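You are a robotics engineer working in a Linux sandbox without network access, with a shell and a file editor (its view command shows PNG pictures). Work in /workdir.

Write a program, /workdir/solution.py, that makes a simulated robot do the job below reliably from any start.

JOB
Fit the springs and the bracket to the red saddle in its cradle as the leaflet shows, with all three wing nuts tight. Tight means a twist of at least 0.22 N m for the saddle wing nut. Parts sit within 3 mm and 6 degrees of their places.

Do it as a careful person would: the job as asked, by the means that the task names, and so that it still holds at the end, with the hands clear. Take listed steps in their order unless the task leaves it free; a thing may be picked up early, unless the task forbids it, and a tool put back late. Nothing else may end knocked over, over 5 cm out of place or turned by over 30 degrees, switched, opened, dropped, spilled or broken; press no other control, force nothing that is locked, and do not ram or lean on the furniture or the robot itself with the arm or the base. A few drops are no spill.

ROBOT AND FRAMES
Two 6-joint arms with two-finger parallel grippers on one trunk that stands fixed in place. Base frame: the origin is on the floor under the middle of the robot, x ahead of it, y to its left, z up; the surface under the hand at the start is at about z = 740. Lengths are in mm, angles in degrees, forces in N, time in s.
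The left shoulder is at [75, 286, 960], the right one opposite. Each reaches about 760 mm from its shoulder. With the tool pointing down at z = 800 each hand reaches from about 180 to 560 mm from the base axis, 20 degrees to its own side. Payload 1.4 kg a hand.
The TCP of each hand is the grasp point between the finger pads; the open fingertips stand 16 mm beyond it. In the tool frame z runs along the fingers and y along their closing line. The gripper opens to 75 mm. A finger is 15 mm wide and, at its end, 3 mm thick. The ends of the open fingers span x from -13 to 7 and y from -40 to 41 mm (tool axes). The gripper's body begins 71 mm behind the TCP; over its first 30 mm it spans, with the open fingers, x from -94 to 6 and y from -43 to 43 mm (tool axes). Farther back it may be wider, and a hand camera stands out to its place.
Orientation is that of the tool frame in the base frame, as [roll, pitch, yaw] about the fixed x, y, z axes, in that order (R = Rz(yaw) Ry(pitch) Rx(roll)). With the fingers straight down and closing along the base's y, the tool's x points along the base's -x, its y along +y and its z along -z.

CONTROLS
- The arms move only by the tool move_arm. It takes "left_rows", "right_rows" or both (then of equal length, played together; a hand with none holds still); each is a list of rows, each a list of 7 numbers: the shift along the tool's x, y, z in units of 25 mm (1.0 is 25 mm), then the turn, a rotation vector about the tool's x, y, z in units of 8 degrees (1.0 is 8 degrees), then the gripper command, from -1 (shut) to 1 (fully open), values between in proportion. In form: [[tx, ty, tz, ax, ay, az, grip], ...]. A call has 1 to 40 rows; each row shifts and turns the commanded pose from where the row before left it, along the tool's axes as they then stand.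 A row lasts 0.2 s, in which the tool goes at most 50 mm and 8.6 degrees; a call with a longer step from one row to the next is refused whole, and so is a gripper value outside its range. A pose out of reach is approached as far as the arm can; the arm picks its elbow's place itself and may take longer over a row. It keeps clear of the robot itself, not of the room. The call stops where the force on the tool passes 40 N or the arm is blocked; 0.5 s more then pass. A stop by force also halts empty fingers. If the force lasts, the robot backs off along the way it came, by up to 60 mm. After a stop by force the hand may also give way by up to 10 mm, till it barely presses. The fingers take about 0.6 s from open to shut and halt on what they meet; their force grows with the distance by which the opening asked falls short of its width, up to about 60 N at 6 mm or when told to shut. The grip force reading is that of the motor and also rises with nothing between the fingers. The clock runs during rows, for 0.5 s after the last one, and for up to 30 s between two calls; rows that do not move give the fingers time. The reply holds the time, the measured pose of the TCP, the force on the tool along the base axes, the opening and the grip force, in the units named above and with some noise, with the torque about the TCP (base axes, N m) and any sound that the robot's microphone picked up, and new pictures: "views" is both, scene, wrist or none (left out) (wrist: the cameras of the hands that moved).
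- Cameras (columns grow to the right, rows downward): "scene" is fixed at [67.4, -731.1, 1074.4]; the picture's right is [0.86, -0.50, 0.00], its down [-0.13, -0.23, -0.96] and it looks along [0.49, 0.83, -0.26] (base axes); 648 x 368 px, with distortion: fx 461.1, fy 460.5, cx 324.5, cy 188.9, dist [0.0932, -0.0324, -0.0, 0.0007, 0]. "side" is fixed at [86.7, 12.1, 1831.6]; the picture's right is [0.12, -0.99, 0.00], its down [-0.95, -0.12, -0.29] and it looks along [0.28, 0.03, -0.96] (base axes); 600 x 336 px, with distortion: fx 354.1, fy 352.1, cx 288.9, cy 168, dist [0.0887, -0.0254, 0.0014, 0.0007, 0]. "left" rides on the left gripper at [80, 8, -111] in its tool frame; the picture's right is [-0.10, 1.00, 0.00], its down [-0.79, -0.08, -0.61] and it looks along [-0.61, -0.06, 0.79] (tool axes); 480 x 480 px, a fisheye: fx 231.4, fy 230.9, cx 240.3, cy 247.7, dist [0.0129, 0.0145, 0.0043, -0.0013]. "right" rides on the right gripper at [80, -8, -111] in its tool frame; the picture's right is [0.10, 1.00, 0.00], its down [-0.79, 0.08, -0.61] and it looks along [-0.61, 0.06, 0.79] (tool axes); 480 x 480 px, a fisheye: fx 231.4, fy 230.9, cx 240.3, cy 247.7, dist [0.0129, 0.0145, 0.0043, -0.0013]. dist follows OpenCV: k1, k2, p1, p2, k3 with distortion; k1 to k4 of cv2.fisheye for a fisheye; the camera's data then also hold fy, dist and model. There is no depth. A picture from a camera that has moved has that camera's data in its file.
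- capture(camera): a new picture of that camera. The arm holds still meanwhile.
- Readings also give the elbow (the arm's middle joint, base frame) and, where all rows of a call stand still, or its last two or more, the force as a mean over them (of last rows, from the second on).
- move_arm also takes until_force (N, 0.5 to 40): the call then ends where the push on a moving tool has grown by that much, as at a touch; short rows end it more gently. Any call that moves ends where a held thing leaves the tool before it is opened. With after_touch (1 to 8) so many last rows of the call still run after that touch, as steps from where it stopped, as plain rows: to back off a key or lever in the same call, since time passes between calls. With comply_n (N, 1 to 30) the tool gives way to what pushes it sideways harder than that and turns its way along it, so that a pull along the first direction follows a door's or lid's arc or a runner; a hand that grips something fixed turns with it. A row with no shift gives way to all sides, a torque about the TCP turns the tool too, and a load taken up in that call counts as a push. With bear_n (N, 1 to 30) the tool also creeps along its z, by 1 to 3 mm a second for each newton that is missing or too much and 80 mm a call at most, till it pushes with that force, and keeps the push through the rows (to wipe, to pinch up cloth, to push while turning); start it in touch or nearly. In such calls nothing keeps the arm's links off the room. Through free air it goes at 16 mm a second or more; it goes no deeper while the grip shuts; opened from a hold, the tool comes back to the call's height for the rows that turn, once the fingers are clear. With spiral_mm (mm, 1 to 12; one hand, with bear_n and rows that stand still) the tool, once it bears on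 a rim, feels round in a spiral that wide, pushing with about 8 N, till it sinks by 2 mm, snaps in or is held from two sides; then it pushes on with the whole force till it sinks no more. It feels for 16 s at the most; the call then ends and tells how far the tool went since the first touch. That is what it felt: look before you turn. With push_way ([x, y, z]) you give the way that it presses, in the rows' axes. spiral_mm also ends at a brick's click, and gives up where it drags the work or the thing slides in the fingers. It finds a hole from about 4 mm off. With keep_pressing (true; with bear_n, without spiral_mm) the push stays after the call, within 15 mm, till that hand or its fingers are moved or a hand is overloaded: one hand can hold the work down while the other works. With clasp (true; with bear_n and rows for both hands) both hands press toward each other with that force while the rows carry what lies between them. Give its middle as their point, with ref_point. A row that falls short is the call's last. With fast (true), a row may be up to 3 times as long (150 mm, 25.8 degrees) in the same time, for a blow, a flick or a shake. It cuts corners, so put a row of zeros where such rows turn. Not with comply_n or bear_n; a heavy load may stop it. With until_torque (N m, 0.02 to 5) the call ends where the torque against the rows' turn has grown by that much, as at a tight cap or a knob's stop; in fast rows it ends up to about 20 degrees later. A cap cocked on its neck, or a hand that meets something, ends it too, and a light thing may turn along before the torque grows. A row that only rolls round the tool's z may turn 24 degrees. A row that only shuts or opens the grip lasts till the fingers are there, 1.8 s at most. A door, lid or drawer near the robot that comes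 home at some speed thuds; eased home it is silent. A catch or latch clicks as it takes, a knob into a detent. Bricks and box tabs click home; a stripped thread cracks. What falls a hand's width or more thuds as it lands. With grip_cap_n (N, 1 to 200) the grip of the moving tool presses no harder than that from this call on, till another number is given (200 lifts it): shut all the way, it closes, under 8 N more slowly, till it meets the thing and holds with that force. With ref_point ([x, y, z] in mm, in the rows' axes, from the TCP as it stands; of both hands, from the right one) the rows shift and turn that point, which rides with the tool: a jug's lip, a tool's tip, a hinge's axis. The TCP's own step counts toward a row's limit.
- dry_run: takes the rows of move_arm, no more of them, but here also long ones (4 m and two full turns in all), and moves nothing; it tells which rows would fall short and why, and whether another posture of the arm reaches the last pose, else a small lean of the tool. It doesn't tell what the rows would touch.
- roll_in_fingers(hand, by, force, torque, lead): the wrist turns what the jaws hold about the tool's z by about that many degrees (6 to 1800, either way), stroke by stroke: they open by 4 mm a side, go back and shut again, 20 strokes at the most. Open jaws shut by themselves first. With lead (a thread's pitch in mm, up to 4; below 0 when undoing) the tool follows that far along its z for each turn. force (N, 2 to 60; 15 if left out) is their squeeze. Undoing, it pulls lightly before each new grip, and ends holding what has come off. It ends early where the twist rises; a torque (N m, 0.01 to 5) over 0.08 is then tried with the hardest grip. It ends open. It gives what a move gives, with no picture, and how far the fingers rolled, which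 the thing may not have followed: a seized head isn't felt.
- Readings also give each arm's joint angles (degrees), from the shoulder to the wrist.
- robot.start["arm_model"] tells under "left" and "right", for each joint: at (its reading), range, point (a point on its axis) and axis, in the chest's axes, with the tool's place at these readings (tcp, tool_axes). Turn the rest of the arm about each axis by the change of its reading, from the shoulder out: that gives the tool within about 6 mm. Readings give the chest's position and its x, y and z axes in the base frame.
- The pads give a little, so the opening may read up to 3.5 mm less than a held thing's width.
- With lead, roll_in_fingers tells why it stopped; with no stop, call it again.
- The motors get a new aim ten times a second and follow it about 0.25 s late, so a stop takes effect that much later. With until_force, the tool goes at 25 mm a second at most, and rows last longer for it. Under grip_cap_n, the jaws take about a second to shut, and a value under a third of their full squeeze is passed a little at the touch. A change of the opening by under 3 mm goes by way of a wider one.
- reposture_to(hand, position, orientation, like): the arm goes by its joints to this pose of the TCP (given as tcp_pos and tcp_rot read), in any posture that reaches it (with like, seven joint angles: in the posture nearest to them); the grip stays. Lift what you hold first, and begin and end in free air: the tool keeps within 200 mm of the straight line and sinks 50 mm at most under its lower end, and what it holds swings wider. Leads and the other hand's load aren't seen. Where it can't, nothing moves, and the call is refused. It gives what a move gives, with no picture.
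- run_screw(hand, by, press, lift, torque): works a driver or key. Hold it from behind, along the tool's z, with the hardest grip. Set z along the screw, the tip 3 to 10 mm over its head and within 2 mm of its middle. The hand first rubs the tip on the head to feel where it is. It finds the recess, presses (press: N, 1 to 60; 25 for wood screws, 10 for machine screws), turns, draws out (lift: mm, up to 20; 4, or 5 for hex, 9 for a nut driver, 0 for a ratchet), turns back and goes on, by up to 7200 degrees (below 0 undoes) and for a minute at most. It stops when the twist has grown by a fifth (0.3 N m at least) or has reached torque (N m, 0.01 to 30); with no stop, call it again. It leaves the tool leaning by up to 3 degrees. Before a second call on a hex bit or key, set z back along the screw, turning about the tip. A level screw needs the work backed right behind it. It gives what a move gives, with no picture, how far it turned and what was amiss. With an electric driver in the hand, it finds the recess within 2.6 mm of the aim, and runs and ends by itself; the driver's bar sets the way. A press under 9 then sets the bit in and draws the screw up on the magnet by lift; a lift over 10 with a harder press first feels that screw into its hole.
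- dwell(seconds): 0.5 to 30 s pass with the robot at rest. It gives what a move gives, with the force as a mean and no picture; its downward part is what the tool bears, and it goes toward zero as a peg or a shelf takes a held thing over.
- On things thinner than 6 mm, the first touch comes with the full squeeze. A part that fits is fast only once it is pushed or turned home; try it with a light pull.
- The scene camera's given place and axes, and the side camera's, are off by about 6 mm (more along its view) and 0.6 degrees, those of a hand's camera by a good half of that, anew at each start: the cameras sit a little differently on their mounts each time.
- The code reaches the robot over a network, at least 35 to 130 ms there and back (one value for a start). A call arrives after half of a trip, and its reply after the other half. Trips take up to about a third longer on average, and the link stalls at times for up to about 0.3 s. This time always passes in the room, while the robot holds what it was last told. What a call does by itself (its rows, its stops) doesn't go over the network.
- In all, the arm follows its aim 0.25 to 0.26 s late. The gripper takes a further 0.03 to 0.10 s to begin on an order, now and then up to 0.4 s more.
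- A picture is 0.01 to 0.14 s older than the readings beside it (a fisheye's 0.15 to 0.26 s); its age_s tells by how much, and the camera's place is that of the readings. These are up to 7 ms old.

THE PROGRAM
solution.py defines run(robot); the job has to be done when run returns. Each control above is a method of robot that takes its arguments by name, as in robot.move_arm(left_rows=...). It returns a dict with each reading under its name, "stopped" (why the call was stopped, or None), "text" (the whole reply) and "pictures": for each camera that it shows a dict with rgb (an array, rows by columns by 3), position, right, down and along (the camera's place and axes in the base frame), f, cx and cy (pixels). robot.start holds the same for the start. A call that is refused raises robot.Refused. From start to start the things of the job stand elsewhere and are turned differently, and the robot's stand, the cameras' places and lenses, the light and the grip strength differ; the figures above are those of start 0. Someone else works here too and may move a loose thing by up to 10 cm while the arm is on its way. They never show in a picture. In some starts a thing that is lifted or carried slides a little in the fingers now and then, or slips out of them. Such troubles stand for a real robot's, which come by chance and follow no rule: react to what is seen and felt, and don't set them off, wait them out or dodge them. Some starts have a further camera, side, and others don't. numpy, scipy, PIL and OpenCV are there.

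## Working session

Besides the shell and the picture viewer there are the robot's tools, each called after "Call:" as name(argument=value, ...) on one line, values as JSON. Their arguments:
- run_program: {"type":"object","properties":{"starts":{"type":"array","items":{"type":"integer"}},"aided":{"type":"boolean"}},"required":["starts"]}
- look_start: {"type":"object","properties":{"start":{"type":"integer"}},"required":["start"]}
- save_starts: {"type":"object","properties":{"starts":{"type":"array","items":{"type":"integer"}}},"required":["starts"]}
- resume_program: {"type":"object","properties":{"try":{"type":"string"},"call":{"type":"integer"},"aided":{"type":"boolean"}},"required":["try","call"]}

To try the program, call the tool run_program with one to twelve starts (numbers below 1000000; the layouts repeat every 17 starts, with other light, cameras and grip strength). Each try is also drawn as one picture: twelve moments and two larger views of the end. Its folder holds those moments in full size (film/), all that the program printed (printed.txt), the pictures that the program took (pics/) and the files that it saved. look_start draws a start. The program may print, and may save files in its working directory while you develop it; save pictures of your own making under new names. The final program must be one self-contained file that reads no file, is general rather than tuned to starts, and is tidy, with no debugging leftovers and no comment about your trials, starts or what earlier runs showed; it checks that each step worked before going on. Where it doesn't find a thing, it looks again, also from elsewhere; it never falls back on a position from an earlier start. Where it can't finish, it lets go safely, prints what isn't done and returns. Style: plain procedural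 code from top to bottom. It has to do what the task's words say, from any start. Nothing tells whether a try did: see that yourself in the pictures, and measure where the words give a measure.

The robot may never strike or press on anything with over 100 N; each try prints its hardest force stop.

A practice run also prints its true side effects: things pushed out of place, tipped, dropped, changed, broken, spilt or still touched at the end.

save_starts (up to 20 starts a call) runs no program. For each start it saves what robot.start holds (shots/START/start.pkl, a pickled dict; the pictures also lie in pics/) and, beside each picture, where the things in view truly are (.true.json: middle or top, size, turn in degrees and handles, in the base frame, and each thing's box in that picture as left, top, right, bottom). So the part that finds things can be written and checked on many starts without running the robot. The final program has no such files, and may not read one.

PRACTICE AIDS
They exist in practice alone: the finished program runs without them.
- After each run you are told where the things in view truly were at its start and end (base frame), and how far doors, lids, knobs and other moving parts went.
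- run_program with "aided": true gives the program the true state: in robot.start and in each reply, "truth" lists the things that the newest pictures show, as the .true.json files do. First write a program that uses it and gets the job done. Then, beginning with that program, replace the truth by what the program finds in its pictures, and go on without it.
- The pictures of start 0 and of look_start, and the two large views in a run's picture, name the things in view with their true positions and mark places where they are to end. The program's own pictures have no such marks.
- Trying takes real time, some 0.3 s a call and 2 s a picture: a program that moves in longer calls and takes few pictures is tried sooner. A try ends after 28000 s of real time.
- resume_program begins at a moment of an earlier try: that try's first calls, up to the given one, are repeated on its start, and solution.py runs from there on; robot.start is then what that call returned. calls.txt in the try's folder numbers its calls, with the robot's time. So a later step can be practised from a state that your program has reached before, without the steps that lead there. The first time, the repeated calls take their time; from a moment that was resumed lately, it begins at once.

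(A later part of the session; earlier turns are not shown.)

```bash
cd /workdir && cat src/45_finding.py && cat src/70_survey.py
```

```text
# ---------------------------------------------------------------- finding parts in pictures

# Each kind's map of evidence, and how much a wood-like look counts against it: steel mirrors the wood.
LOOKS = {"pad": (0, 0.4), "cup": (1, 0.3), "spring": (3, 0.8), "spacer": (2, 0.15), "washer": (2, 1.0),
         "nut": (2, 0.12), "bracket": (3, 1.0), "any": (3, 1.0)}
LEAST_AREA = {"pad": 150, "cup": 50, "spring": 250, "spacer": 200, "washer": 50, "nut": 40}
PATCH_STEP = 1.5


def evidence(picture):
    """Maps that are positive where the picture shows something black, brass, steel or any of these,
    negative where it shows the wood or the saddle, and zero where the background is unknown."""
    if "evidence" not in picture:
        size = picture["open"].shape
        pixels = np.stack(np.meshgrid(np.arange(1.5, size[1], 4), np.arange(1.5, size[0], 4)), axis=-1)
        ground = height_at(on_level(picture, pixels, TABLE_TOP + 5))
        tall = cv2.dilate(bench["heights"], np.ones((19, 19)))
        for z in np.arange(TABLE_TOP, picture["camera"][0][2], 25):
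            ground[height_at(on_level(picture, pixels, z), tall) > max(z, RIM_TOP + 2)] = 0
        ground = cv2.resize(ground, size[::-1], interpolation=cv2.INTER_NEAREST)
        pan = cv2.resize(np.float32(height_at(on_level(picture, pixels, RIM_TOP)) == PAN_TOP), size[::-1]) > 0.9
        known = cv2.erode(picture["open"] * (ground > 0), np.ones((5, 5))) > 0
        light = cv2.dilate(ground, np.ones((15, 15))) > TABLE_TOP
        shades = np.log(picture["smooth"] / np.float32(255 * 128) + 0.04)
        warmth, green = shades @ np.float32([1, 0, -1]), shades @ np.float32([-0.7, 1, -0.3])
        maps = np.zeros((*size, 4), np.float32)
        for region in (known & light, known & ~light):
            wood = region & (ground < PAN_TOP) & (green > -0.15)
            if wood.sum() > 500:
                greener = green[region] - np.median(green[wood])
                odd = np.maximum(1 - warmth[region] / np.median(warmth[wood]), 0) / 0.25 + greener / 0.04 - 1.3
                odd = np.where(pan[region], np.maximum(odd, green[region] / 0.1 + 2.7), odd)
                black = (np.median(shades[wood, 1]) - shades[region, 1] - 0.45) / 0.15
                brass = (greener - 0.075) / 0.025
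                looks = np.c_[np.maximum(black, -0.3), brass, np.minimum(-brass, np.maximum(-black, 0.4)), odd]
                maps[region] = np.minimum(looks, odd[:, None])
        picture["evidence"] = np.int16(100 * np.clip(maps, -1, 1))
        for stud in range(3):
            explain([picture], {"kind": "stud", "pose": (stud_top(stud), np.eye(3))})
    return picture["evidence"]


def likeness(picture, kind, points):
    value = sample(evidence(picture), project(picture, points))[..., LOOKS[kind][0]] / np.float32(100)
    return np.maximum(value, LOOKS[kind][1] * value)


def silhouette(picture, part):
    mask = np.zeros_like(picture["open"])
    pixels = np.int32(np.clip(project(picture, apply(part["pose"], skin(part["kind"], 0.8))) + 0.5, 0, len(mask) - 1))
    mask[pixels[:, 1], pixels[:, 0]] = 1
    return cv2.morphologyEx(mask, cv2.MORPH_CLOSE, np.ones((3, 3)))


def explain(pictures, part):
    """Take a known part out of the pictures' evidence."""
    for picture in pictures:
        maps, covered = evidence(picture), cv2.dilate(silhouette(picture, part), np.ones((5, 5))) > 0
        maps[covered & (maps[..., 3] > 0)] = 0


def best_views(pictures, place, count=6):
    """The nearest pictures that show the place, from as many sides as can be."""
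    ring = place + 20 * circle(12)
    sights = np.array([place - picture["camera"][0] for picture in pictures])
    shown = np.array([(likeness(picture, "any", ring) != 0).mean() for picture in pictures])
    merit, chosen = (shown > 0.3) * shown / np.linalg.norm(sights, axis=1), []
    while len(chosen) < count and merit.max() > 0:
        chosen.append(merit.argmax())
        merit *= np.minimum(1, 0.6 + angle(sights, sights[chosen[-1]]) / 50)
        merit[chosen[-1]] = 0
    return [pictures[i] for i in chosen]


@cache
def attitudes(kind):
    """The orientations in which a loose part may lie, the upright ones first."""
    found = []
    for tilt in np.arange(0, 91 if kind in TWO_WAY else 181, 22.5):
        for heading in np.linspace(0, 360, int(15.5 * np.sin(np.radians(tilt))) + 1, endpoint=False):
            found += [rot(heading * UP) @ rot([0, tilt, 0]) @ rot(spin * UP)
                      for spin in range(0, 180, 180 if kind != "nut" else 30 if tilt else 15)]
    return np.array(found)


@cache
def filling(kind):
    """Points all through a part, a little short of its surface."""
    points = np.moveaxis(np.mgrid[-21:21.1:1.2, -21:21.1:1.2, 1:height_of(kind):1.3], 0, 3).reshape(-1, 3)
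    return points[solid(kind, points[:, None] + 0.35 * np.vstack([np.eye(3), -np.eye(3)])).all(1)]


def resting_heights(bodies, spots):
    """How high the middle of each body lies when it is lowered onto the bench at each spot."""
    ground = height_at(spots.mean(0) + level_grid([-64, -64], [65, 65], 0), bench["ground"])
    if np.ptp(ground) == 0:
        return np.tile(ground.max() - bodies[..., 2].min(1), (len(spots), 1))
    cells = np.int32(np.round(bodies[..., :2])) @ [129, 1]
    return np.array([(ground.ravel()[cells + start] - bodies[..., 2]).max(1)
                     for start in np.int32(np.round(spots - spots.mean(0))[:, :2] + 64) @ [129, 1]])


def match_shape(kind, place, views, turns, reach):
    """For each spot within reach of the place and each orientation: where the part's middle would
    rest, and the area of its silhouette that looks like it."""
    centre = UP * height_of(kind) / 2
    flat = level_grid(place[:2] - reach, place[:2] + reach + 1, 0, 2.0).reshape(-1, 3)
    heights = resting_heights((skin(kind, 5) - centre) @ np.swapaxes(turns, 1, 2), flat)
    spots = np.float32(flat[:, None] + (heights[..., None] if reach else place[2]) * UP)
    bodies = np.float32(filling(kind) - centre) @ np.float32(np.swapaxes(turns, 1, 2))
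    half, origin = int(np.linalg.norm(bodies[0], axis=1).max() * 1.15 / PATCH_STEP) + 1, spots.mean((0, 1), float)
    gain = 0.0
    for view in views:
        sight = origin - view["camera"][0]
        axes = swing(UP, sight)

        def cells(offsets, limit):
            u, v, depth = np.moveaxis(offsets @ np.float32(axes / [PATCH_STEP, PATCH_STEP, np.linalg.norm(sight)]), 2, 0)
            row, column = (np.int32(np.clip(w / (1 + depth), -limit, limit) + (limit + 0.5)) for w in (u, v))
            return row * (2 * limit + 1) + column

        side = PATCH_STEP * (half + reach)
        patch = likeness(view, kind, origin + level_grid([-side] * 2, [side + 1] * 2, 0, PATCH_STEP) @ axes.T)
        shapes = np.zeros((len(turns), (2 * half + 1) ** 2), np.float32)
        np.put_along_axis(shapes, cells(bodies, half), 1, axis=1)
        windows = np.lib.stride_tricks.sliding_window_view(patch, (2 * half + 1,) * 2).reshape(-1, shapes.shape[1])
        gain = gain + np.take_along_axis(windows @ shapes.T, cells(spots - np.float32(origin), reach), axis=0)
    return spots, gain * PATCH_STEP ** 2 / len(views)


def tilt_of(part):
    tilt = angle(part["pose"][1][:, 2], UP)
    return min(tilt, 180 - tilt) if part["kind"] in TWO_WAY else tilt


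def toppled(kind, pose, floor):
    """The pose in which the part comes to rest on a level floor."""
    if angle(pose[1][:, 2], UP) < 30:
        return np.r_[pose[0][:2], floor], swing(pose[1][:, 2], UP) @ pose[1]
    centre, turn = UP * filling(kind)[:, 2].mean(), pose[1]
    body = skin(kind, 3) - centre
    for step in np.repeat([4, 2, 1], [12, 3, 3]):
        turn = max([turn] + [rot(step * way) @ turn for way in circle(12)], key=lambda t: (body @ t[2]).min())
    return np.r_[apply(pose, centre)[:2], floor - (body @ turn[2]).min()] - turn @ centre, turn


def refine(kind, pose, views, floor=None):
    """The part fitted to the edges in the pictures: at rest on a level floor, or else leaning on a step."""
    spread = [3, 3, 1.5, 10, 10, 10]
    if floor:
        pose, spread = toppled(kind, pose, floor), [3, 3, 1e-3, 1e-3, 1e-3, 10]
    pose, support = fit_pose(partial(part_outline, kind), pose, views, spread, [5, 4, 3, 2, 1.5])
    if kind in TWO_WAY and pose[1][2, 2] < 0:
        pose = compose(pose, (height_of(kind) * UP, rot([180, 0, 0])))
    return {"kind": kind, "pose": pose, "support": support, "floor": floor}


def likely_area(part, views):
    return match_shape(part["kind"], middle(part), views, part["pose"][1][None], 0)[1].item()


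def prior(part):
    """How likely a part is to lie like this: it has to rest on the bench, and most stand upright."""
    body = apply(part["pose"], skin(part["kind"], 3))
    gaps = body[:, 2] - height_at(body)
    feet = np.float32(body[gaps < 2.5, :2])
    if gaps.min() < -3 or len(feet) < 3 or cv2.pointPolygonTest(cv2.convexHull(feet), middle(part)[:2], True) < -2:
        return 0.7
    return np.interp(tilt_of(part), [0.1, 1, 125, 150], [1.2, 1, 1, 0.8])


def coiled(tube, views):
    """Whether the brightness swings along the side of a tube: a spring's coils show, the spacer is smooth."""
    swings = []
    for view in views:
        facing = circle(48)[np.argsort(circle(48) @ local(tube["pose"], view["camera"][0]))[-14:]]
        lines = apply(tube["pose"], 11 * facing[:, None] + np.arange(3, 37)[:, None] * UP)
        shades = np.log(colours(view, project(view, lines))[..., 2] + 0.1).mean(0)
        swings.append(np.median(np.abs(shades[6:] - 2 * shades[3:-3] + shades[:-6])))
    return np.percentile(swings, 70) > 0.033


def identify(place, kinds, pictures):
    """The part, of one of these kinds, that the pictures show near the place, or None."""
    views, guesses, found = best_views(pictures, place), [], []
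    for kind in kinds if len(views) > 1 else ():
        turns = attitudes(kind)
        spots, gain = match_shape(kind, place, views, turns, 14)
        stances = np.digitize(angle(turns[:, :, 2], UP), [1, 60, 80, 120, 179])
        for stance in set(stances):
            spot, turn = np.unravel_index((gain * (stances == stance)).argmax(), gain.shape)
            pose = spots[spot, turn] - turns[turn][:, 2] * height_of(kind) / 2, turns[turn]
            guesses.append((gain[spot, turn] * (1 + 0.2 * (stance == 0)), kind, pose))
    guesses.sort(key=lambda guess: -guess[0])
    for gain, kind, pose in guesses[:8]:
        if gain > max(50, 0.7 * guesses[0][0]):
            body = apply(pose, skin(kind, 3))
            ground = height_at(body, bench["ground"])
            gaps = body[:, 2] - ground
            around = height_at(body[gaps < gaps.min() + 12, None] + 2 * circle(4))
            floors = {ground[gaps.argmin()], ground.min()}
            if pose[1][2, 2] < 0.8 or PAN_TOP in floors or np.ptp(around) > 1:
                floors.add(None)
            found += [refine(kind, pose, views, floor) for floor in floors]
    for part in found:
        if part["kind"] in ("spring", "spacer") and "spring" in kinds:
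            kind = "spring" if coiled(part, views) else "spacer"
            part.update(refine(kind, part["pose"], views, part["floor"]))
        part["area"] = likely_area(part, views)
        part["merit"] = part["area"] * (0.3 + part["support"]) * prior(part)
    best = max(found, key=lambda part: part["merit"], default=None)
    return best if best and best["support"] > 0.17 and best["area"] > LEAST_AREA[best["kind"]] else None


def find_bracket(pictures):
    """A list with the bracket, empty if the pictures don't show it."""
    grid = level_grid(bench["frame"][0][:2] - 280, bench["frame"][0][:2] + [400, 600], TABLE_TOP + PLATE_THICKNESS, 4.0)
    votes, seen = np.zeros(grid.shape[:2]), 0.05
    for picture in pictures:
        odd = likeness(picture, "bracket", grid)
        weight = (200 / np.linalg.norm(grid - picture["camera"][0], axis=2)) ** 4
        votes, seen = votes + weight * odd, seen + weight * (odd != 0)
    pose = place_shape(PLATE, votes / seen, grid, 0.42)
    if pose is None:
        return []
    part = refine("bracket", pose, best_views(pictures, pose[0] + TABLE_TOP * UP, 3), TABLE_TOP)
    return [dict(part, checked=False)] if part["support"] > 0.25 else []


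def oddness(pictures, places):
    """How well the pictures agree that each place is filled by something other than the bench, from 0 to 1."""
    votes, seen = 0.0, 0.3
    for picture in pictures:
        odd = likeness(picture, "any", places)
        weight = (200 / np.linalg.norm(places - picture["camera"][0], axis=1)) ** 2
        votes, seen = votes + weight * odd, seen + weight * (odd != 0)
    return np.maximum(votes / seen, 0) * (seen > 1)


def bench_spots(near):
    """A grid of spots on the bench, and those of them where to look for parts: anywhere or near a place."""
    spots = apply(bench["frame"], level_grid([TABLE_FRONT, -620], [TABLE_BACK, 440], 0, 3.0))
    spots[..., 2] = height_at(spots)
    wanted = (spots[..., 2] > 0) & (spots[..., 2] <= PAN_TOP)
    return spots, wanted if near is None else wanted & (np.linalg.norm((spots - near)[..., :2], axis=2) < 130)


def find_parts(pictures, kinds, near):
    """All the parts of these kinds that the pictures show."""
    spots, wanted = bench_spots(near)
    layers, untried, found = np.array([spots + z * UP for z in (3, 12, 38)]), np.tile(wanted, (3, 1, 1)), []
    while untried.any():
        filled = np.zeros(untried.shape, np.float32)
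        filled[untried] = oddness(pictures, layers[untried])
        untried &= filled > 0
        mass = cv2.GaussianBlur(np.moveaxis(filled, 0, 2), (0, 0), 2.5)
        if mass.max() < 0.12:
            break
        row, column, layer = np.unravel_index(mass.argmax(), mass.shape)
        place = layers[layer, row, column]
        part = identify(place, kinds, pictures)
        untried &= np.linalg.norm(layers - place, axis=3) > 12
        if part:
            found.append(part)
            explain(pictures, part)
    return found


def trace(kind, turns, place, views):
    """The part whose outline best fits the edges near a spot that it rests on, in one of these orientations."""
    outline, centre = partial(part_outline, kind), UP * height_of(kind) / 2
    bodies = (skin(kind, 5) - centre) @ np.swapaxes(turns, 1, 2)
    flat, guesses = level_grid(place[:2] - 12, place[:2] + 13, 0, 1.5).reshape(-1, 3), []
    for turn, body, heights in zip(turns, bodies, resting_heights(bodies, flat).T):
        spots = flat + np.maximum(heights, (place[2] > RIM_TOP) * place[2] - body[:, 2].min())[:, None] * UP - turn @ centre
        match = edge_match(outline, (spots.mean(0), turn), views, spots - spots.mean(0))
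        guesses.append((match.max(), (spots[match.argmax()], turn)))
    guesses.sort(key=lambda guess: -guess[0])
    return max((refine(kind, pose, views) for _, pose in guesses[:6]), key=lambda part: part["support"])


def find_by_edges(kind, turns, spots, hints, pictures):
    """A list with a part that rests in one of these orientations near one of the best hinted spots, if any."""
    outline, shifts = partial(part_outline, kind), level_grid([-10, -10], [11, 11], 0).reshape(-1, 3)
    centre = UP * height_of(kind) / 2
    for _ in range(4):
        views = best_views(pictures, spots[hints.argmax()], 4) if hints.max(initial=0) > 0.1 else []
        if len(views) < 2:
            break
        place = spots[hints.argmax()]
        poses = [(place - turn @ centre * [1, 1, 0] - (skin(kind, 3) @ turn[2]).min() * UP, turn) for turn in turns]
        match = np.array([edge_match(outline, pose, views, shifts) for pose in poses])
        turn, shift = np.unravel_index(match.argmax(), match.shape)
        part = refine(kind, shifted(poses[turn], shifts[shift]), views)
        log('  by edges', kind, place, hints.max(), match.max(), middle(part), part['support'])
        if part["support"] > 0.33:
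            return [part]
        hints = hints * (np.linalg.norm(spots - place, axis=1) > 12)
    return []


def find_washer_on_edge(pictures, near):
    """The faces of a washer that stands on its edge mirror the wood, and only its crest stands out."""
    spots, wanted = bench_spots(near)
    turns = [rot(yaw * UP) @ rot([0, 90, 0]) for yaw in range(0, 180, 10)]
    return find_by_edges("washer", turns, spots[wanted], oddness(pictures, spots[wanted] + 20 * UP), pictures)


# ---------------------------------------------------------------- looking round
# Postures of the left arm that look down from high up; the right arm mirrors them.
HIGH_VIEWS = np.array([[-50.0, 20, 85, 60, 0, 0], [-55, 27, 80, 62, -20, 60], [-15, 25, 78, 55, 20, -60],
                       [-10, 10, 95, 60, 0, 0]])
# Closer views, as (x and y in the saddle's frame, distance, tilt, lean to the side, roll).
CLOSE_VIEWS = {"right": [(-90, -450, 190, 0, 0, 0), (40, -470, 200, 10, 15, -50), (200, -400, 190, 20, 0, 0),
                         (220, -290, 190, 20, -10, 35), (60, -300, 170, 10, 0, 0), (0, -330, 190, 0, 20, 70),
                         (-110, -300, 170, 0, -15, -60), (-120, -160, 180, 10, 0, 0), (30, -190, 190, 20, -10, -30),
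                         (0, -60, 220, 25, 10, 30)],
               "left": [(0, 330, 230, 0, 0, 0), (20, 300, 230, 15, -15, -60), (0, 80, 200, 0, 15, 60),
                        (40, 60, 190, 20, 0, 0), (-120, 40, 190, 0, -10, -40), (0, -60, 200, 5, -20, -60),
                        (-120, -130, 180, 0, 0, 0), (10, -150, 190, 20, 10, 40), (-70, -280, 190, 15, 0, 0),
                        (50, -280, 200, 25, -10, -25)]}
# The share of a part's outline that has to show for it to count as clearly seen.
CLEARLY_SEEN = 0.38


def view_posture(hand, target, distance, tilt, side=0, roll=0):
    """The posture nearest to the wished view of the target, or None."""
    heading = heading_to(hand, target)
    sight = rot([0, -15, 0]) @ UP
    costs, poses = [], []
    for more in range(-10, 51, 5):
        for share in (1, 0.5, 0):
            axes = rot(heading * UP) @ rot([side * share, 0, 0]) @ pointing(0, tilt + more, roll * share)
            for farther in range(0, 200, 15):
                costs.append(abs(more) / 10 + farther / 30 + 3 * (1 - share))
                poses.append((target - axes @ (MOUNT[hand][0] + sight * (distance + farther)), axes))
    poses = stack(poses)
    free = (joint_room(hand, poses) > 5) & (np.minimum(*clearance(poses, FULL_OPENING)) > 22)
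    free &= rigid_postures(hand, poses)[:, 2] > STRETCHED_ELBOW - 5
    best = np.where(free, costs, np.inf).argmin()
    return posture(hand, (poses[0][best], poses[1][best])) if free.any() else None


def look_at(robot, hand, target, *view):
    """A list with the picture of the target from this view, empty if the arm can't take it."""
    goal = view_posture(hand, target, *view)
    if goal is None or not travel(robot, hand, goal, FULL_OPENING):
        return []
    return [take_picture(robot, hand)]


def stack_top(stud):
    """The height up to which the fitted parts cover the stud."""
    return max([PAN_TOP] + [SEATS["washer"] if part["kind"] == "bracket" else SEATS[part["kind"]] + height_of(part["kind"])
                            for part in parts if "stud" in part and (part["stud"] == stud or part["kind"] == "bracket")])


def studs_outline(eye):
    """The edges of the studs' ends, as far as no part hides them."""
    outline = []
    for stud in range(3):
        top = np.r_[STUDS[stud], STUD_TOP]
        points, tangents, outward, channel = part_outline("stud", eye - top)[0]
        bare = points[:, 2] > max(stack_top(stud) - STUD_TOP, -25)
        outline.append((points[bare] + top, tangents[bare], outward[bare], channel))
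    return outline


def place_bench(pictures):
    rough = find_saddle(pictures)
    if rough:
        pose, _ = fit_pose(saddle_outline, rough, pictures, [20, 20, 5, 1e-3, 1e-3, 5], [8, 4, 2, 1.5])
        bench["saddle"] = pose[0] * [1, 1, 0], pose[1]
        bench["frame"] = pose[0] * [1, 1, 0], np.eye(3)
        map_bench()
    return rough


def close_views(robot, offset=0):
    map_obstacles(wary=True)
    return [picture for hand, views in CLOSE_VIEWS.items() for x, y, *view in views
            for picture in look_at(robot, hand, apply(bench["frame"], [x + offset, y + offset, TABLE_TOP]), *view)]


def survey(robot):
    """Look at the bench from many sides, calibrate the arms and find the saddle. Returns the pictures."""
    pictures = []
    for hand, other, mirror in (("left", "right", 1), ("right", "left", [-1, 1, 1, 1, -1, -1])):
        play(robot, other, paced(other, [arms[other]["aim"], PARKED[other]]))
        for goal in HIGH_VIEWS * mirror:
            play(robot, hand, paced(hand, [arms[hand]["aim"], goal]))
            pictures.append(take_picture(robot, hand))
    if not place_bench(calibrate(pictures, match_features(pictures), (10, 5, 2, 1))):
        return None
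    pictures += close_views(robot)
    matches = match_features(pictures)
    place_bench(calibrate(pictures, matches, (10, 5, 2, 1)))
    pictures = calibrate(pictures, matches, (3, 1.5, 0.7, 0.4, 0.4), height_at)
    if not place_bench(pictures):
        return None
    near = [p for p in pictures if np.linalg.norm(p["camera"][0] - bench["frame"][0] - STUD_TOP * UP) < 330]
    bench["saddle"], _ = fit_pose(studs_outline, bench["saddle"], near, [3, 3, 1e-3, 1e-3, 1e-3, 1], [4, 3, 2, 1.5])
    bench["home"] = bench["rest"] = bench["saddle"]
    return pictures


def forget(*gone):
    parts[:] = [part for part in parts if all(part is not other for other in gone)]


def note_parts(pictures, place=None):
    """Add the parts that the pictures show, round the place or anywhere, to those that are known."""
    found = [] if any(part["kind"] == "bracket" for part in parts) else find_bracket(pictures)
    for part in parts + found:
        if part["kind"] == "bracket" or "stud" in part:
            explain(pictures, part)
    found += find_parts(pictures, [kind for kind in COUNTS if kind != "bracket" and still_needed(kind)], place)
    if pictures and sum(part["kind"] == "washer" for part in parts + found) < COUNTS["washer"]:
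        found += [washer for washer in find_washer_on_edge(pictures, place)
                  if all(np.linalg.norm(middle(washer) - middle(other)) > 25 for other in found)]
    for part in found:
        part["checked"] = place is not None and np.linalg.norm((middle(part) - place)[:2]) < 40
        missing = len(loose_parts(part["kind"])) < still_needed(part["kind"])
        near = 16 if part["checked"] or missing or part["support"] > CLEARLY_SEEN else 30
        same = [other for other in parts if "stud" not in other and np.linalg.norm(middle(other) - middle(part)) < near]
        if part["checked"] or all(part["support"] > other["support"] for other in same):
            forget(*same)
            parts.append(part)
            log('  found', part['kind'], middle(part), 'tilt', tilt_of(part), 'sup', part['support'], 'area', part.get('area'))
    for kind in COUNTS:
        surplus = loose_parts(kind)[still_needed(kind):]
        forget(*(part for part in surplus if part["support"] < CLEARLY_SEEN or not (part["checked"] or stands_level(part))))
    map_obstacles()


@cache
def viewpoints(hand):
    """Tool poses all round the origin, from which the hand's camera sees it, and the camera's places."""
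    sights = [rot([aside, up, 0]) @ UP for aside, up in ((0, -15), (0, 5), (-30, -14), (30, -14))]
    poses, eyes = [], []
    for heading, tilt, spin, sight in product(range(0, 360, 20), (20, 35, 50, 63), range(-120, 121, 30), sights):
        axes = pointing(heading, tilt, spin) @ swing(sight, UP)
        for distance in (125, 150, 180, 220, 270, 330):
            eyes.append(-distance * axes @ sight)
            poses.append((eyes[-1] - axes @ MOUNT[hand][0], axes))
    return stack(poses), np.array(eyes)


def look_round(robot, hand, place, count):
    """Pictures of a place from near by, and from as many sides as can be."""
    poses, eyes = viewpoints(hand)
    poses = shifted(poses, place)
    q = rigid_postures(hand, poses)
    choices = np.flatnonzero((joint_room(hand, poses) > 6) & (q[:, 2] > STRETCHED_ELBOW))
    choices = choices[np.minimum(*clearance((poses[0][choices], poses[1][choices]), FULL_OPENING)) > 18]
    lines = place + eyes[choices, None] * np.linspace(0.2, 1, 30)[:, None]
    hidden = (height_at(lines, bench["blocks"]) > lines[..., 2] - 8).any(1)
    q, eyes = q[choices], eyes[choices]
    cost = np.linalg.norm(eyes, axis=1) + 150 * hidden + np.abs(q[:, 4:]) @ [0.4, 0.15]
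    pictures = []
    for _ in range(min(count, len(choices))):
        best = (cost + 0.4 * np.abs(q - arms[hand]["q"]).max(1)).argmin()
        cost += 2.2 * np.maximum(70 - angle(eyes, eyes[best]), 0)
        if travel(robot, hand, posture(hand, (poses[0][choices[best]], poses[1][choices[best]])), FULL_OPENING):
            pictures.append(take_picture(robot, hand))
    return pictures


def look_closely(robot, place):
    """Look at a place from several sides and note the parts round it."""
    log('LOOK', place)
    map_obstacles(wary=True)
    place = np.r_[place[:2], BOARD_TOP + 8]
    note_parts(look_round(robot, nearest_hand(place), place, 4), place)


def look_again(robot, part):
    forget(part)
    look_closely(robot, middle(part))


def still_needed(kind):
    return COUNTS[kind] - sum(part["kind"] == kind and "stud" in part for part in parts)


def search(robot, kind, offset):
    """Look over the whole bench anew for parts of this kind."""
    log('SEARCH', kind)
    forget(*(part for other in COUNTS if other == kind or not still_needed(other) for part in loose_parts(other)))
    note_parts(close_views(robot, offset))


def loose_parts(kind):
    """The loose parts of this kind, the most clearly seen first."""
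    return sorted((part for part in parts if part["kind"] == kind and "stud" not in part), key=lambda part: -part["support"])
```

```bash
cd /workdir && cat src/40_parts.py src/30_bench.py && cat dev/mk.sh dev/rec.py dev/drop.py
```

```text
# ---------------------------------------------------------------- the parts' shapes
# A part's frame lies in the middle of its underside, as fitted. Its round body is a list of tubes:
# (inner radius, outer radius below, outer radius above, z from, z to).

TUBES = {"pad": [(4.4, 16, 16, 0, 7), (4.4, 9.5, 9.5, 7, 10.5), (4.4, 9.5, 7.3, 10.5, 13)],
         "spring": [(10.5, 14, 14, 0, 40)],
         "spacer": [(10.3, 13, 13, 0, 43)],
         "cup": [(4.4, 7.3, 9.5, 0, 2.5), (4.4, 9.5, 9.5, 2.5, 7), (4.4, 15.5, 15.5, 7, 10)],
         "bracket": [(9, 11.2, 11.2, 4, 74)],
         "washer": [(4.5, 11, 11, 0, 2)],
         "nut": [(3.9, 8.5, 7.15, 0, 11)],
         "stud": [(0, 4, 4, PAN_TOP - STUD_TOP, -1), (0, 4, 3, -1, 0)]}
WING = np.array([(7.5, 3.3), (15, 6.5), (19.5, 10), (20.5, 21), (18.5, 23), (14, 23), (11.5, 20.5), (7, 11)])
WING_THICKNESS, PLATE_THICKNESS, COIL_PITCH = 3.8, 4.0, 6.1
POST = np.array([0.0, -8.5])
PLATE = np.array([(15, -130), (15, 55), (74, 55), (74, 85), (-74, 85), (-74, 55), (-15, 55), (-15, -130)], float)

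TWO_WAY = ("spring", "spacer", "washer")
COUNTS = {"pad": 3, "spring": 2, "spacer": 1, "cup": 2, "bracket": 1, "washer": 3, "nut": 3}
WEIGHTS = {"spring": 0.4, "spacer": 0.5, "cup": 0.3, "bracket": 3.5, "nut": 0.2}

# The known parts, each with its kind and pose; one that is fitted also names its stud.
parts = []


def within(polygon, u, v):
    inside = np.zeros(np.shape(u), bool)
    for (u0, v0), (u1, v1) in zip(polygon, np.roll(polygon, 1, axis=0)):
        if v0 != v1:
            inside ^= ((v0 > v) != (v1 > v)) & (u < u0 + (v - v0) * (u1 - u0) / (v1 - v0))
    return inside


def solid(kind, points):
    x, y, z = np.moveaxis(points, -1, 0)
    r = np.hypot(x, y)
    inside = np.zeros(r.shape, bool)
    for hole, below, above, z0, z1 in TUBES[kind]:
        inside |= (z >= z0) & (z <= z1) & (r >= hole) & (r <= below + (z - z0) / (z1 - z0) * (above - below))
    if kind == "nut":
        inside |= (np.abs(y) < WING_THICKNESS / 2) & within(WING, np.abs(x), z)
    if kind == "bracket":
        holes = np.any([np.hypot(x - u, y - v) < 5 for u, v in STUDS - POST], axis=0)
        inside |= (z >= 0) & (z <= PLATE_THICKNESS) & within(PLATE, x, y) & ~holes
    return inside


def circle(count):
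    turn = np.arange(count) * 2 * np.pi / count
    return np.c_[np.cos(turn), np.sin(turn), 0 * turn]


@cache
def skin(kind, spacing):
    """Points all over a part's surface."""
    points = []
    for hole, below, above, z0, z1 in TUBES[kind]:
        corners = [(hole, z0), (below, z0), (above, z1), (hole, z1)]
        for r, z in np.vstack([corners, polyline(corners + corners[:1], spacing)[0]]):
            points.append(r * circle(int(6.3 * r / spacing) + 4) + z * UP)
    if kind in ("nut", "bracket"):
        polygon = WING if kind == "nut" else PLATE
        flat = level_grid(polygon.min(0), polygon.max(0), 0, spacing).reshape(-1, 3)[:, :2]
        flat = np.vstack([flat[within(polygon, *flat.T)], polygon, polyline([*polygon, polygon[0]], spacing)[0]])
        if kind == "nut":
            points += [np.insert(flat * [side, 1], 1, y * WING_THICKNESS / 2, axis=1)
                       for side in (-1, 1) for y in np.linspace(-1, 1, int(WING_THICKNESS / spacing) + 2)]
            points.append(below * circle(24) + z1 * UP)
        else:
            points += [np.insert(flat, 2, z, axis=1) for z in (0, PLATE_THICKNESS)]
    return np.vstack(points)


def height_of(kind):
    return WING[:, 1].max() if kind == "nut" else TUBES[kind][-1][4]


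def hole_of(kind):
    """The hole that goes on its stud first."""
    return np.r_[STUDS[NOSE] - POST, 0] if kind == "bracket" else np.zeros(3)


def middle(part):
    return apply(part["pose"], UP * height_of(part["kind"]) / 2)


def part_outline(kind, eye):
    """The edges of a part that show from eye: its contour, and the rims of a smooth, bright one."""
    edges = []
    for hole, below, above, z0, z1 in TUBES[kind]:
        for r, z, face in ((below, z0, -1), (above, z1, 1)):
            ring = circle(int(2 * r) + 8)
            sight = unit(eye - r * ring - z * UP)
            end_shows = face * sight[:, 2] > 0
            side_shows = (sight * (ring + UP * (below - above) / (z1 - z0))).sum(1) > 0
            rim = end_shows & (kind not in ("pad", "spring", "bracket", "stud"))
            keep = rim | ((end_shows != side_shows) & (z1 - z0 > 3 or kind in ("pad", "stud")))
            edges.append(np.c_[r * ring + z * UP, np.cross(UP, ring), ring + 0.3 * face * UP, rim][keep])
            ring = circle(int(2 * hole) + 8)
            if rim.all() and face * sight[0, 2] > 0.3:
                edges.append(np.c_[hole * ring + z * UP, np.cross(UP, ring), 0.3 * face * UP - ring, ring[:, 2] + 1])
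        for side in (-1, 1) if z1 - z0 > 3 and np.hypot(*eye[:2]) > 0.25 * abs(eye[2]) else ():
            out = rot(UP * side * np.degrees(np.arccos(min(1, below / np.hypot(*eye[:2]))))) @ unit(eye * [1, 1, 0])
            points, tangents = polyline([below * out + z0 * UP, above * out + z1 * UP], 2.5)
            edges.append(np.c_[points, tangents, 0 * points + out, 0 * points[:, 0]])
    if kind == "nut":
        for side in (-1, 1):
            points, tangents = polyline(np.insert(WING * [side, 1], 1, 0, axis=1), 2.5)
            out = side * np.cross([0, 1, 0], tangents)
            face = -np.sign(((eye - points) * out).sum(1) * eye[1])[:, None] * np.array([0, 1, 0])
            edges.append(np.c_[points + face * WING_THICKNESS / 2, tangents, out + face, 0 * points[:, 0]])
    if kind == "bracket":
        lines = [polyline(np.insert([*PLATE, PLATE[0]], 2, 0, axis=1), 5)]
        lines += [(5 * circle(12) + [*(hole - POST), 0], np.cross(circle(12), UP)) for hole in STUDS]
        for points, tangents in lines:
            out = np.cross(tangents, UP)
            face = -np.sign(((eye - points) * out).sum(1))[:, None] * UP
            edges.append(np.c_[points + (face + UP) * PLATE_THICKNESS / 2, tangents, out + face, 0 * points[:, 0]])
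    points, tangents, outward, rim = np.split(np.vstack(edges), [3, 6, 9], axis=1)
    steps = np.r_[0.3, 0.7, np.arange(1.2, 110 if kind == "bracket" else 45, 1.2)]
    sight = unit(eye - points)[:, None] * steps[:, None]
    beside = (points + 0.5 * unit(outward))[:, None]
    keep = ~solid(kind, beside + sight).any(1) & ((rim[:, 0] > 0) | ~solid(kind, beside - sight).any(1))
    keep &= ~solid(kind, points + 0.2 * outward * [-1, -1, 1]) | (rim[:, 0] == 0)
    if kind == "spring":
        points, tangents = points - outward * [1, 1, 5.3], tangents * COIL_PITCH / 3
    channels = {"pad": ["dark"], "spring": ["grey", "colour"]}.get(kind, ["colour"])
    return [(points[keep], tangents[keep], outward[keep], channel) for channel in channels]


def map_obstacles(without=(0, 0), wary=False):
    """Bring the height maps up to date: with every thing as it is, and with every thing widened.
    What stands at the place without is left out; wary allows for parts that are not known."""
    heights = bench["heights"].copy()
    spared = local(bench["frame"], [*without[:2], 0])[:2]
    for stud in STUDS[np.linalg.norm(STUDS - spared, axis=1) > 8]:
        cv2.circle(heights, np.int32(stud - MAP_LOW + 0.5)[::-1].tolist(), 4, STUD_TOP, -1)
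    for part in parts:
        if np.linalg.norm(local(bench["frame"], part["pose"][0])[:2] - spared) > 8:
            points = local(bench["frame"], apply(part["pose"], skin(part["kind"], 0.8)))
            cells = np.int32(np.clip(points[:, :2], MAP_LOW, MAP_HIGH - 1) - MAP_LOW + 0.5)
            np.maximum.at(heights, tuple(cells.T), np.float32(points[:, 2]))
    bench["blocks"] = cv2.dilate(heights, np.ones((19, 19)))
    if wary:
        y = np.arange(MAP_LOW[1], MAP_HIGH[1])
        heights = np.maximum(heights, np.float32(TABLE_TOP + np.where((y < -430) | (y > 170), 75, 53)))
    bench["near"] = cv2.dilate(heights, np.ones((5, 5)))
    bench["wide"] = cv2.dilate(heights, cv2.getStructuringElement(cv2.MORPH_ELLIPSE, (23, 23)))


# ---------------------------------------------------------------- the saddle and the bench round it
# The saddle's frame lies on the floor under its middle, with the nose toward -y.

TABLE_TOP, BOARD_TOP, CRADLE_TOP, PAN_TOP, RIM_TOP, STUD_TOP = 740.0, 749.0, 752.0, 758.0, 769.0, 822.0
TABLE_FRONT, TABLE_BACK, WALL = -191.0, 318.0, 340.0
SADDLE_CIRCLES = [(60.1, 94.6), (-117.3, 40.1)]
STUDS = np.array([[58.0, 61.5], [-58.0, 61.5], [0.0, -123.5]])
PEGS = [(0, -162)] + [(side * x, y) for x, y in ((45, -130), (103, 59), (43, 152)) for side in (-1, 1)]
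# Blocks as (x from, x to, y from, y to, top): the cradle, the parts board and its three ridges.
BLOCKS = [(-111, 111, -178, 178, CRADLE_TOP), (-147, 171, -405, -214, BOARD_TOP)] + [
    (-64, -34, y - 4, y + 4, 757.0) for y in (-373.5, -309.5, -245.5)]
# Room left to the neighbouring jobs, and the leaflets, which lean back from LEAFLET_FOOT.
NEIGHBOURS = [(-45, 5, -549, -499, 815), (-15, 130, -770, -620, 900), (-80, 100, -900, -790, 800),
              (-152, -38, 438, 750, 805), (0, 170, 458, 545, 950), (-35, 450, 600, 750, 1020)]
LEAFLETS, LEAFLET_FOOT = [(-211, 211), (-900, -481)], 128.0
# The front edge and the top of the plate that the arms stand on, in the robot's frame.
PLINTH_FRONT, PLINTH_TOP = 151.0, 854.0
MAP_LOW, MAP_HIGH = np.array([-480.0, -900.0]), np.array([450.0, 750.0])

bench = {}


def saddle_rim(count=90):
    """Points round the saddle's rim, and their outward directions."""
    (rear, big), (nose, small) = SADDLE_CIRCLES
    lean = np.arcsin((big - small) / (rear - nose))
    back, front = np.linspace(-lean, np.pi + lean, count // 2), np.linspace(np.pi + lean, 2 * np.pi - lean, count // 6)
    share = np.linspace(0, 1, count // 6 + 2)[1:-1]
    turn = np.r_[back, 0 * share + back[-1], front, 0 * share + front[-1]]
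    blend = np.r_[0 * back, share, 0 * front + 1, 1 - share]
    outward = np.c_[np.cos(turn), np.sin(turn), 0 * turn]
    centres = np.c_[0 * blend, rear + blend * (nose - rear), 0 * blend + RIM_TOP]
    return centres + outward * (big + blend * (small - big))[:, None], outward


def saddle_outline(eye):
    points, outward = saddle_rim()
    far = (unit(points - eye) * outward).sum(1) > -0.05
    return [(points[far], np.cross(UP, outward[far]), outward[far], "red")]


def map_bench():
    """Height maps of the fixed things, 1 mm a cell, in the saddle's frame: as they are, and a little shrunk."""
    x, y, heights = np.moveaxis(np.float32(level_grid(MAP_LOW, MAP_HIGH, TABLE_TOP)), 2, 0)
    heights = np.ascontiguousarray(heights)
    heights[(x < TABLE_FRONT) | (x > TABLE_BACK)] = 0
    heights[x > WALL] = 1100
    heights[x + bench["frame"][0][0] < PLINTH_FRONT] = PLINTH_TOP
    for x0, x1, y0, y1, top in BLOCKS + NEIGHBOURS:
        heights[(x >= x0) & (x <= x1) & (y >= y0) & (y <= y1)] = top
    for y0, y1 in LEAFLETS:
        sheet = (x >= LEAFLET_FOOT) & (y >= y0) & (y <= y1)
        heights[sheet] = np.minimum(TABLE_TOP + 4 + 1.72 * (x[sheet] - LEAFLET_FOOT), 1010)
    rim = np.int32(saddle_rim()[0][:, :2] - MAP_LOW + 0.5)[:, ::-1]
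    cv2.fillConvexPoly(heights, rim, PAN_TOP)
    cv2.polylines(heights, [rim], True, RIM_TOP, 4)
    for x, y in np.int32(np.array(PEGS) - MAP_LOW):
        cv2.circle(heights, (y, x), 7, RIM_TOP + 1, -1)
    bench.update(heights=heights, ground=cv2.erode(np.maximum(heights, TABLE_TOP), np.ones((5, 5))))


def height_at(points, heights=None):
    cells = np.clip(local(bench["frame"], points)[..., :2], MAP_LOW, MAP_HIGH - 1) - MAP_LOW + 0.5
    return (bench["heights"] if heights is None else heights)[cells[..., 0].astype(int), cells[..., 1].astype(int)]


def place_shape(polygon, votes, grid, least):
    """The pose on the floor at which the votes are highest within the polygon and lowest round it."""
    step, pose = grid[1, 0, 0] - grid[0, 0, 0], None
    for yaw in range(0, 360, 4):
        shape = np.zeros((81, 81), np.float32)
        cv2.fillPoly(shape, [np.int32((polygon @ rot(yaw * UP)[:2, :2].T)[:, ::-1] / step + 40.5)], 1)
        border = cv2.dilate(shape, np.ones((11, 11))) - shape
        score = cv2.filter2D(np.float32(votes), -1, (shape / shape.sum() - border / border.sum()) / 2)
        if score.max() > least:
            least, pose = score.max(), (grid.reshape(-1, 3)[score.argmax()] * [1, 1, 0], rot(yaw * UP))
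    return pose


def find_saddle(pictures):
    """The saddle's rough pose: where its shape best covers the red in the pictures, or None."""
    grid = level_grid([0, -700], [900, 800], RIM_TOP - 8, 5.0)
    votes, seen = 0.0, 0.2
    for picture in pictures:
        pixels = project(picture, grid)
        red, green, blue = np.moveaxis(colours(picture, pixels) + 0.02, 2, 0)
        weight = sample(picture["open"], pixels, cv2.INTER_NEAREST) * unit(grid - picture["camera"][0])[..., 2] ** 2
        votes = votes + 10 * weight * np.where((red > 1.4 * green) & (red * blue > 1.35 * green ** 2), 1, -1)
        seen = seen + 10 * weight
    return place_shape(saddle_rim()[0][:, :2], votes / seen, grid, 0.4)


#!/bin/bash
cd /workdir; cat src/*.py dev/rec.py "$@" > solution.py; python -m py_compile solution.py
# dev recorder: wraps the robot, logs every call to log.pkl (append mode) and log.txt
import pickle, time, traceback, types
np.set_printoptions(suppress=True, precision=2, linewidth=250)
REC = {'n': 0, 'clock': 0, 'truth': [], 't0': time.time(), 'pics': 0}
LIMIT, STEP_LIMIT, RESUME = 7600, 330, None
def log(*a):
    with open('log.txt', 'a') as f: print('[%d %.0f]' % (REC['n'], REC['clock']), *[('%.2f' % x if isinstance(x, (float, np.floating)) else x) for x in a], file=f)
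def dump(**e):
    with open('log.pkl', 'ab') as f: pickle.dump(dict(e, n=REC['n']), f)
def note_truth(T):
    for t in T or []:
        REC['truth'] = [k for k in REC['truth'] if not (k['name'] == t['name'] and np.abs(np.array(k['centre']) - t['centre']).max() < 8)] + [t]
_take_picture, _play = take_picture, play
def take_picture(robot, hand):
    p = _take_picture(robot, hand); REC['pics'] += 1; p['n'] = REC['n']; p['truth'] = REC['now']
    dump(kind='pic', hand=hand, shot=REC['shot'], q=p['q'], slack=p['slack'], width=p['width'], truth=REC['now'], error=arms[hand]['error'].copy())
    return p
def play(robot, hand, path, opening=None, **o):
    r = _play(robot, hand, path, opening, **o)
    dump(kind='move', hand=hand, **{k: arms[hand][k] for k in ('q', 'aim', 'width', 'force', 'torque')})
    return r
def recorded(robot):
    def wrap(name):
        def f(**k):
            if time.time() - REC['t0'] > LIMIT or REC['n'] - REC.get('mark', 0) > STEP_LIMIT: raise TimeoutError('dev cap')
            r = getattr(robot, name)(**k); REC['n'] += 1; REC['last'] = r
            REC['clock'] = r.get('clock', REC['clock'])
            if name == 'capture':
                REC['shot'] = r['pictures'][k['camera']]; REC['now'] = r.get('truth'); note_truth(r.get('truth'))
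            elif r.get('stopped'): log('STOPPED', r['stopped'])
            if name not in ('capture', 'dry_run'):
                for l in r['text'].split('\n'):
                    if 'sound' in l or 'thud' in l or 'click' in l or 'crack' in l or 'short' in l: log('TEXT', l)
            return r
        return f
    note_truth(robot.start.get('truth'))
    return types.SimpleNamespace(start=robot.start, Refused=robot.Refused, **{n: wrap(n) for n in ('move_arm', 'capture', 'dwell', 'roll_in_fingers', 'reposture_to', 'dry_run')})
def run(robot):
    if RESUME: resume(*RESUME)
    try: main(recorded(robot))
    except TimeoutError: log('CAP')
    except Exception: log(traceback.format_exc()); print(traceback.format_exc()[-600:])
    log('END real %.0f s, pics %d, cpu %d s, mem %d MB' % (time.time() - REC['t0'], REC['pics'], time.process_time(), __import__('resource').getrusage(0).ru_maxrss / 1000))
KIND={'rubber pad':'pad','coil spring':'spring','nose spacer':'spacer','spring cup':'cup','saddle bracket':'bracket','saddle washer':'washer','saddle wing nut':'nut'}
def true_miss(kind,pose):
    c=apply(pose,[0,-22.5*(kind=='bracket'),height_of(kind)/2]);T=[t for t in REC.get('now') or [] if KIND.get(t['name'])==kind]
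    if not T: return ''
    t=min(T,key=lambda t:np.linalg.norm(t['centre']-c))
    return 'TRUE %s z%d t%d/%.0f'%((t['centre']-c).round().astype(int).tolist(),t['foot_top_z'][0],t['tilt'],tilt_of(dict(kind=kind,pose=pose)))
def checkpoint(todo):
    REC['mark']=REC['n']
    dump(kind='state',arms=arms,parts=parts,todo=todo,bench={k:bench[k] for k in ('frame','saddle','rest','home')})
def resume(run,n):
    global prepare
    with open(f'/workdir/runs/{run}/log.pkl','rb') as f:
        while True:
            e=pickle.load(f)
            if e['kind']=='state' and e['n']==n: break
    arms.update(e['arms']);parts[:]=e['parts'];STEPS[:]=e['todo'];bench.update({'home':e['bench']['rest'],**e['bench']});map_bench();map_obstacles();REC['n']=REC['mark']=n
    dump(kind='cal', error={h: arms[h]['error'] for h in HANDS}, frame=bench['frame'], saddle=bench['saddle'])
    prepare=lambda robot:True

# dev: practise the recovery by letting parts go on the way
import os, random
for _i in range(99):
    try: os.close(os.open(f'/workdir/tmp/slot{_i}', os.O_CREAT | os.O_EXCL)); break
    except FileExistsError: pass
LATE = _i % 2 == 0
DROP = {'left': 0, 'armed': False, 'kind': None, 'inject': False}
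LIMIT, STEP_LIMIT = 3300, 10000
_carry, _fit_part, _lose, _note_parts, _recorded = carry, fit_part, lose, note_parts, recorded
def carry(robot, hand, tool):
    DROP['armed'] = DROP['left'] > 0 and hand
    return _carry(robot, hand, tool)
def recorded(robot):
    R = _recorded(robot); move = R.move_arm
    def move_arm(**k):
        hand = DROP['armed']
        if REC['n'] - DROP.get('mark', 0) > 260 and not any(arms[h]['held'] for h in HANDS) and DROP['kind']: DROP['mark'] = REC['n']; raise InterruptedError
        if not hand or hand + '_rows' not in k: return move(**k)
        rows = k[hand + '_rows']; at = random.randrange(min(3, len(rows) - 1), len(rows)); DROP.update(armed=False, left=DROP['left'] - 1, inject=False, mark=REC['n'])
        wide = 2 * min(arms[hand]['width'] + 14, 75) / 75 - 1
        move(**{hand + '_rows': rows[:at] + [r[:6] + [wide] for r in (rows[at:] + [[0.0] * 7] * 3)[:3]]})
        r = dict(move(**{hand + '_rows': [[0.0] * 6 + [-1.0]] * 2})); r['stopped'] = 'dropped'; log('DROPPED', arms[hand]['held']['kind'], at, 'of', len(rows))
        return r
    R.move_arm = move_arm
    return R
def unknown():
    return [t for t in REC['truth'] if KIND.get(t['name']) == DROP['kind'] and not any(p['kind'] == DROP['kind'] and np.linalg.norm(t['centre'] - middle(p)) < (30 if p['kind'] == 'bracket' else 12) for p in parts)]
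def note_parts(pictures, place=None):
    _note_parts(pictures, place); REC['truth'] = []
    for p in pictures: note_truth(p['truth'])
    for t in unknown() if place is not None and DROP['inject'] and DROP['kind'] != 'bracket' else ():
        X = np.r_[t['centre'][:2], t['foot_top_z'][0]]
        if np.linalg.norm((X - place)[:2]) < 70 and len(pictures) > 1:
            k = DROP['kind']; turns = attitudes(k); tilt = min(t['tilt'], 180 - t['tilt']) if k in TWO_WAY else t['tilt']
            turns = turns[np.abs(angle(turns[:, :, 2], UP) - tilt) < 14]; c = UP * height_of(k) / 2
            shifts = level_grid([-5, -5], [6, 6], 0).reshape(-1, 3)
            m = [edge_match(partial(part_outline, k), (t['centre'] - u @ c, u), pictures, shifts) for u in turns]; i, j = np.unravel_index(np.argmax(m), np.shape(m))
            part = refine(k, (t['centre'] - turns[i] @ c + shifts[j], turns[i]), pictures); part['checked'] = True
            forget(*[p for p in parts if 'stud' not in p and np.linalg.norm(middle(p) - middle(part)) < 14]); parts.append(part); map_obstacles()
            log('INJECT', k, middle(part), tilt_of(part), part['support'], t['centre'], t['tilt'])
def lose(robot, hand):
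    REC['truth'] = []
    _lose(robot, hand)
    log('LIES', [(t['centre'], t['tilt']) for t in REC['truth'] if KIND.get(t['name']) == DROP['kind']])
    if unknown() or len(loose_parts(DROP['kind'])) < still_needed(DROP['kind']) - DROP.get('gone', 0):
        log('MISSING 1', [(t['centre'], t['tilt']) for t in unknown()])
        REC['truth'] = []
        search(robot, DROP['kind'], 0); DROP['inject'] = True
        for t in unknown():
            log('MISSING 2', t['centre'], t['tilt'])
            if t['centre'][2] > 700: look_closely(robot, np.array(t['centre']))
def fit_part(robot, kind, stud):
    late = kind in ('washer', 'nut')
    if late and not LATE: return False
    if kind != DROP['kind']: DROP['gone'] = 0
    DROP.update(kind=kind, left=(2 if late else 0) if LATE else 1 + (stud == 0), mark=REC['n'])
    try: done = _fit_part(robot, kind, stud)
    except InterruptedError: done = False
    if not done: log('GAVE UP', kind, stud); DROP['gone'] += 1
    return done or late
def tighten(robot, nut): return True
```

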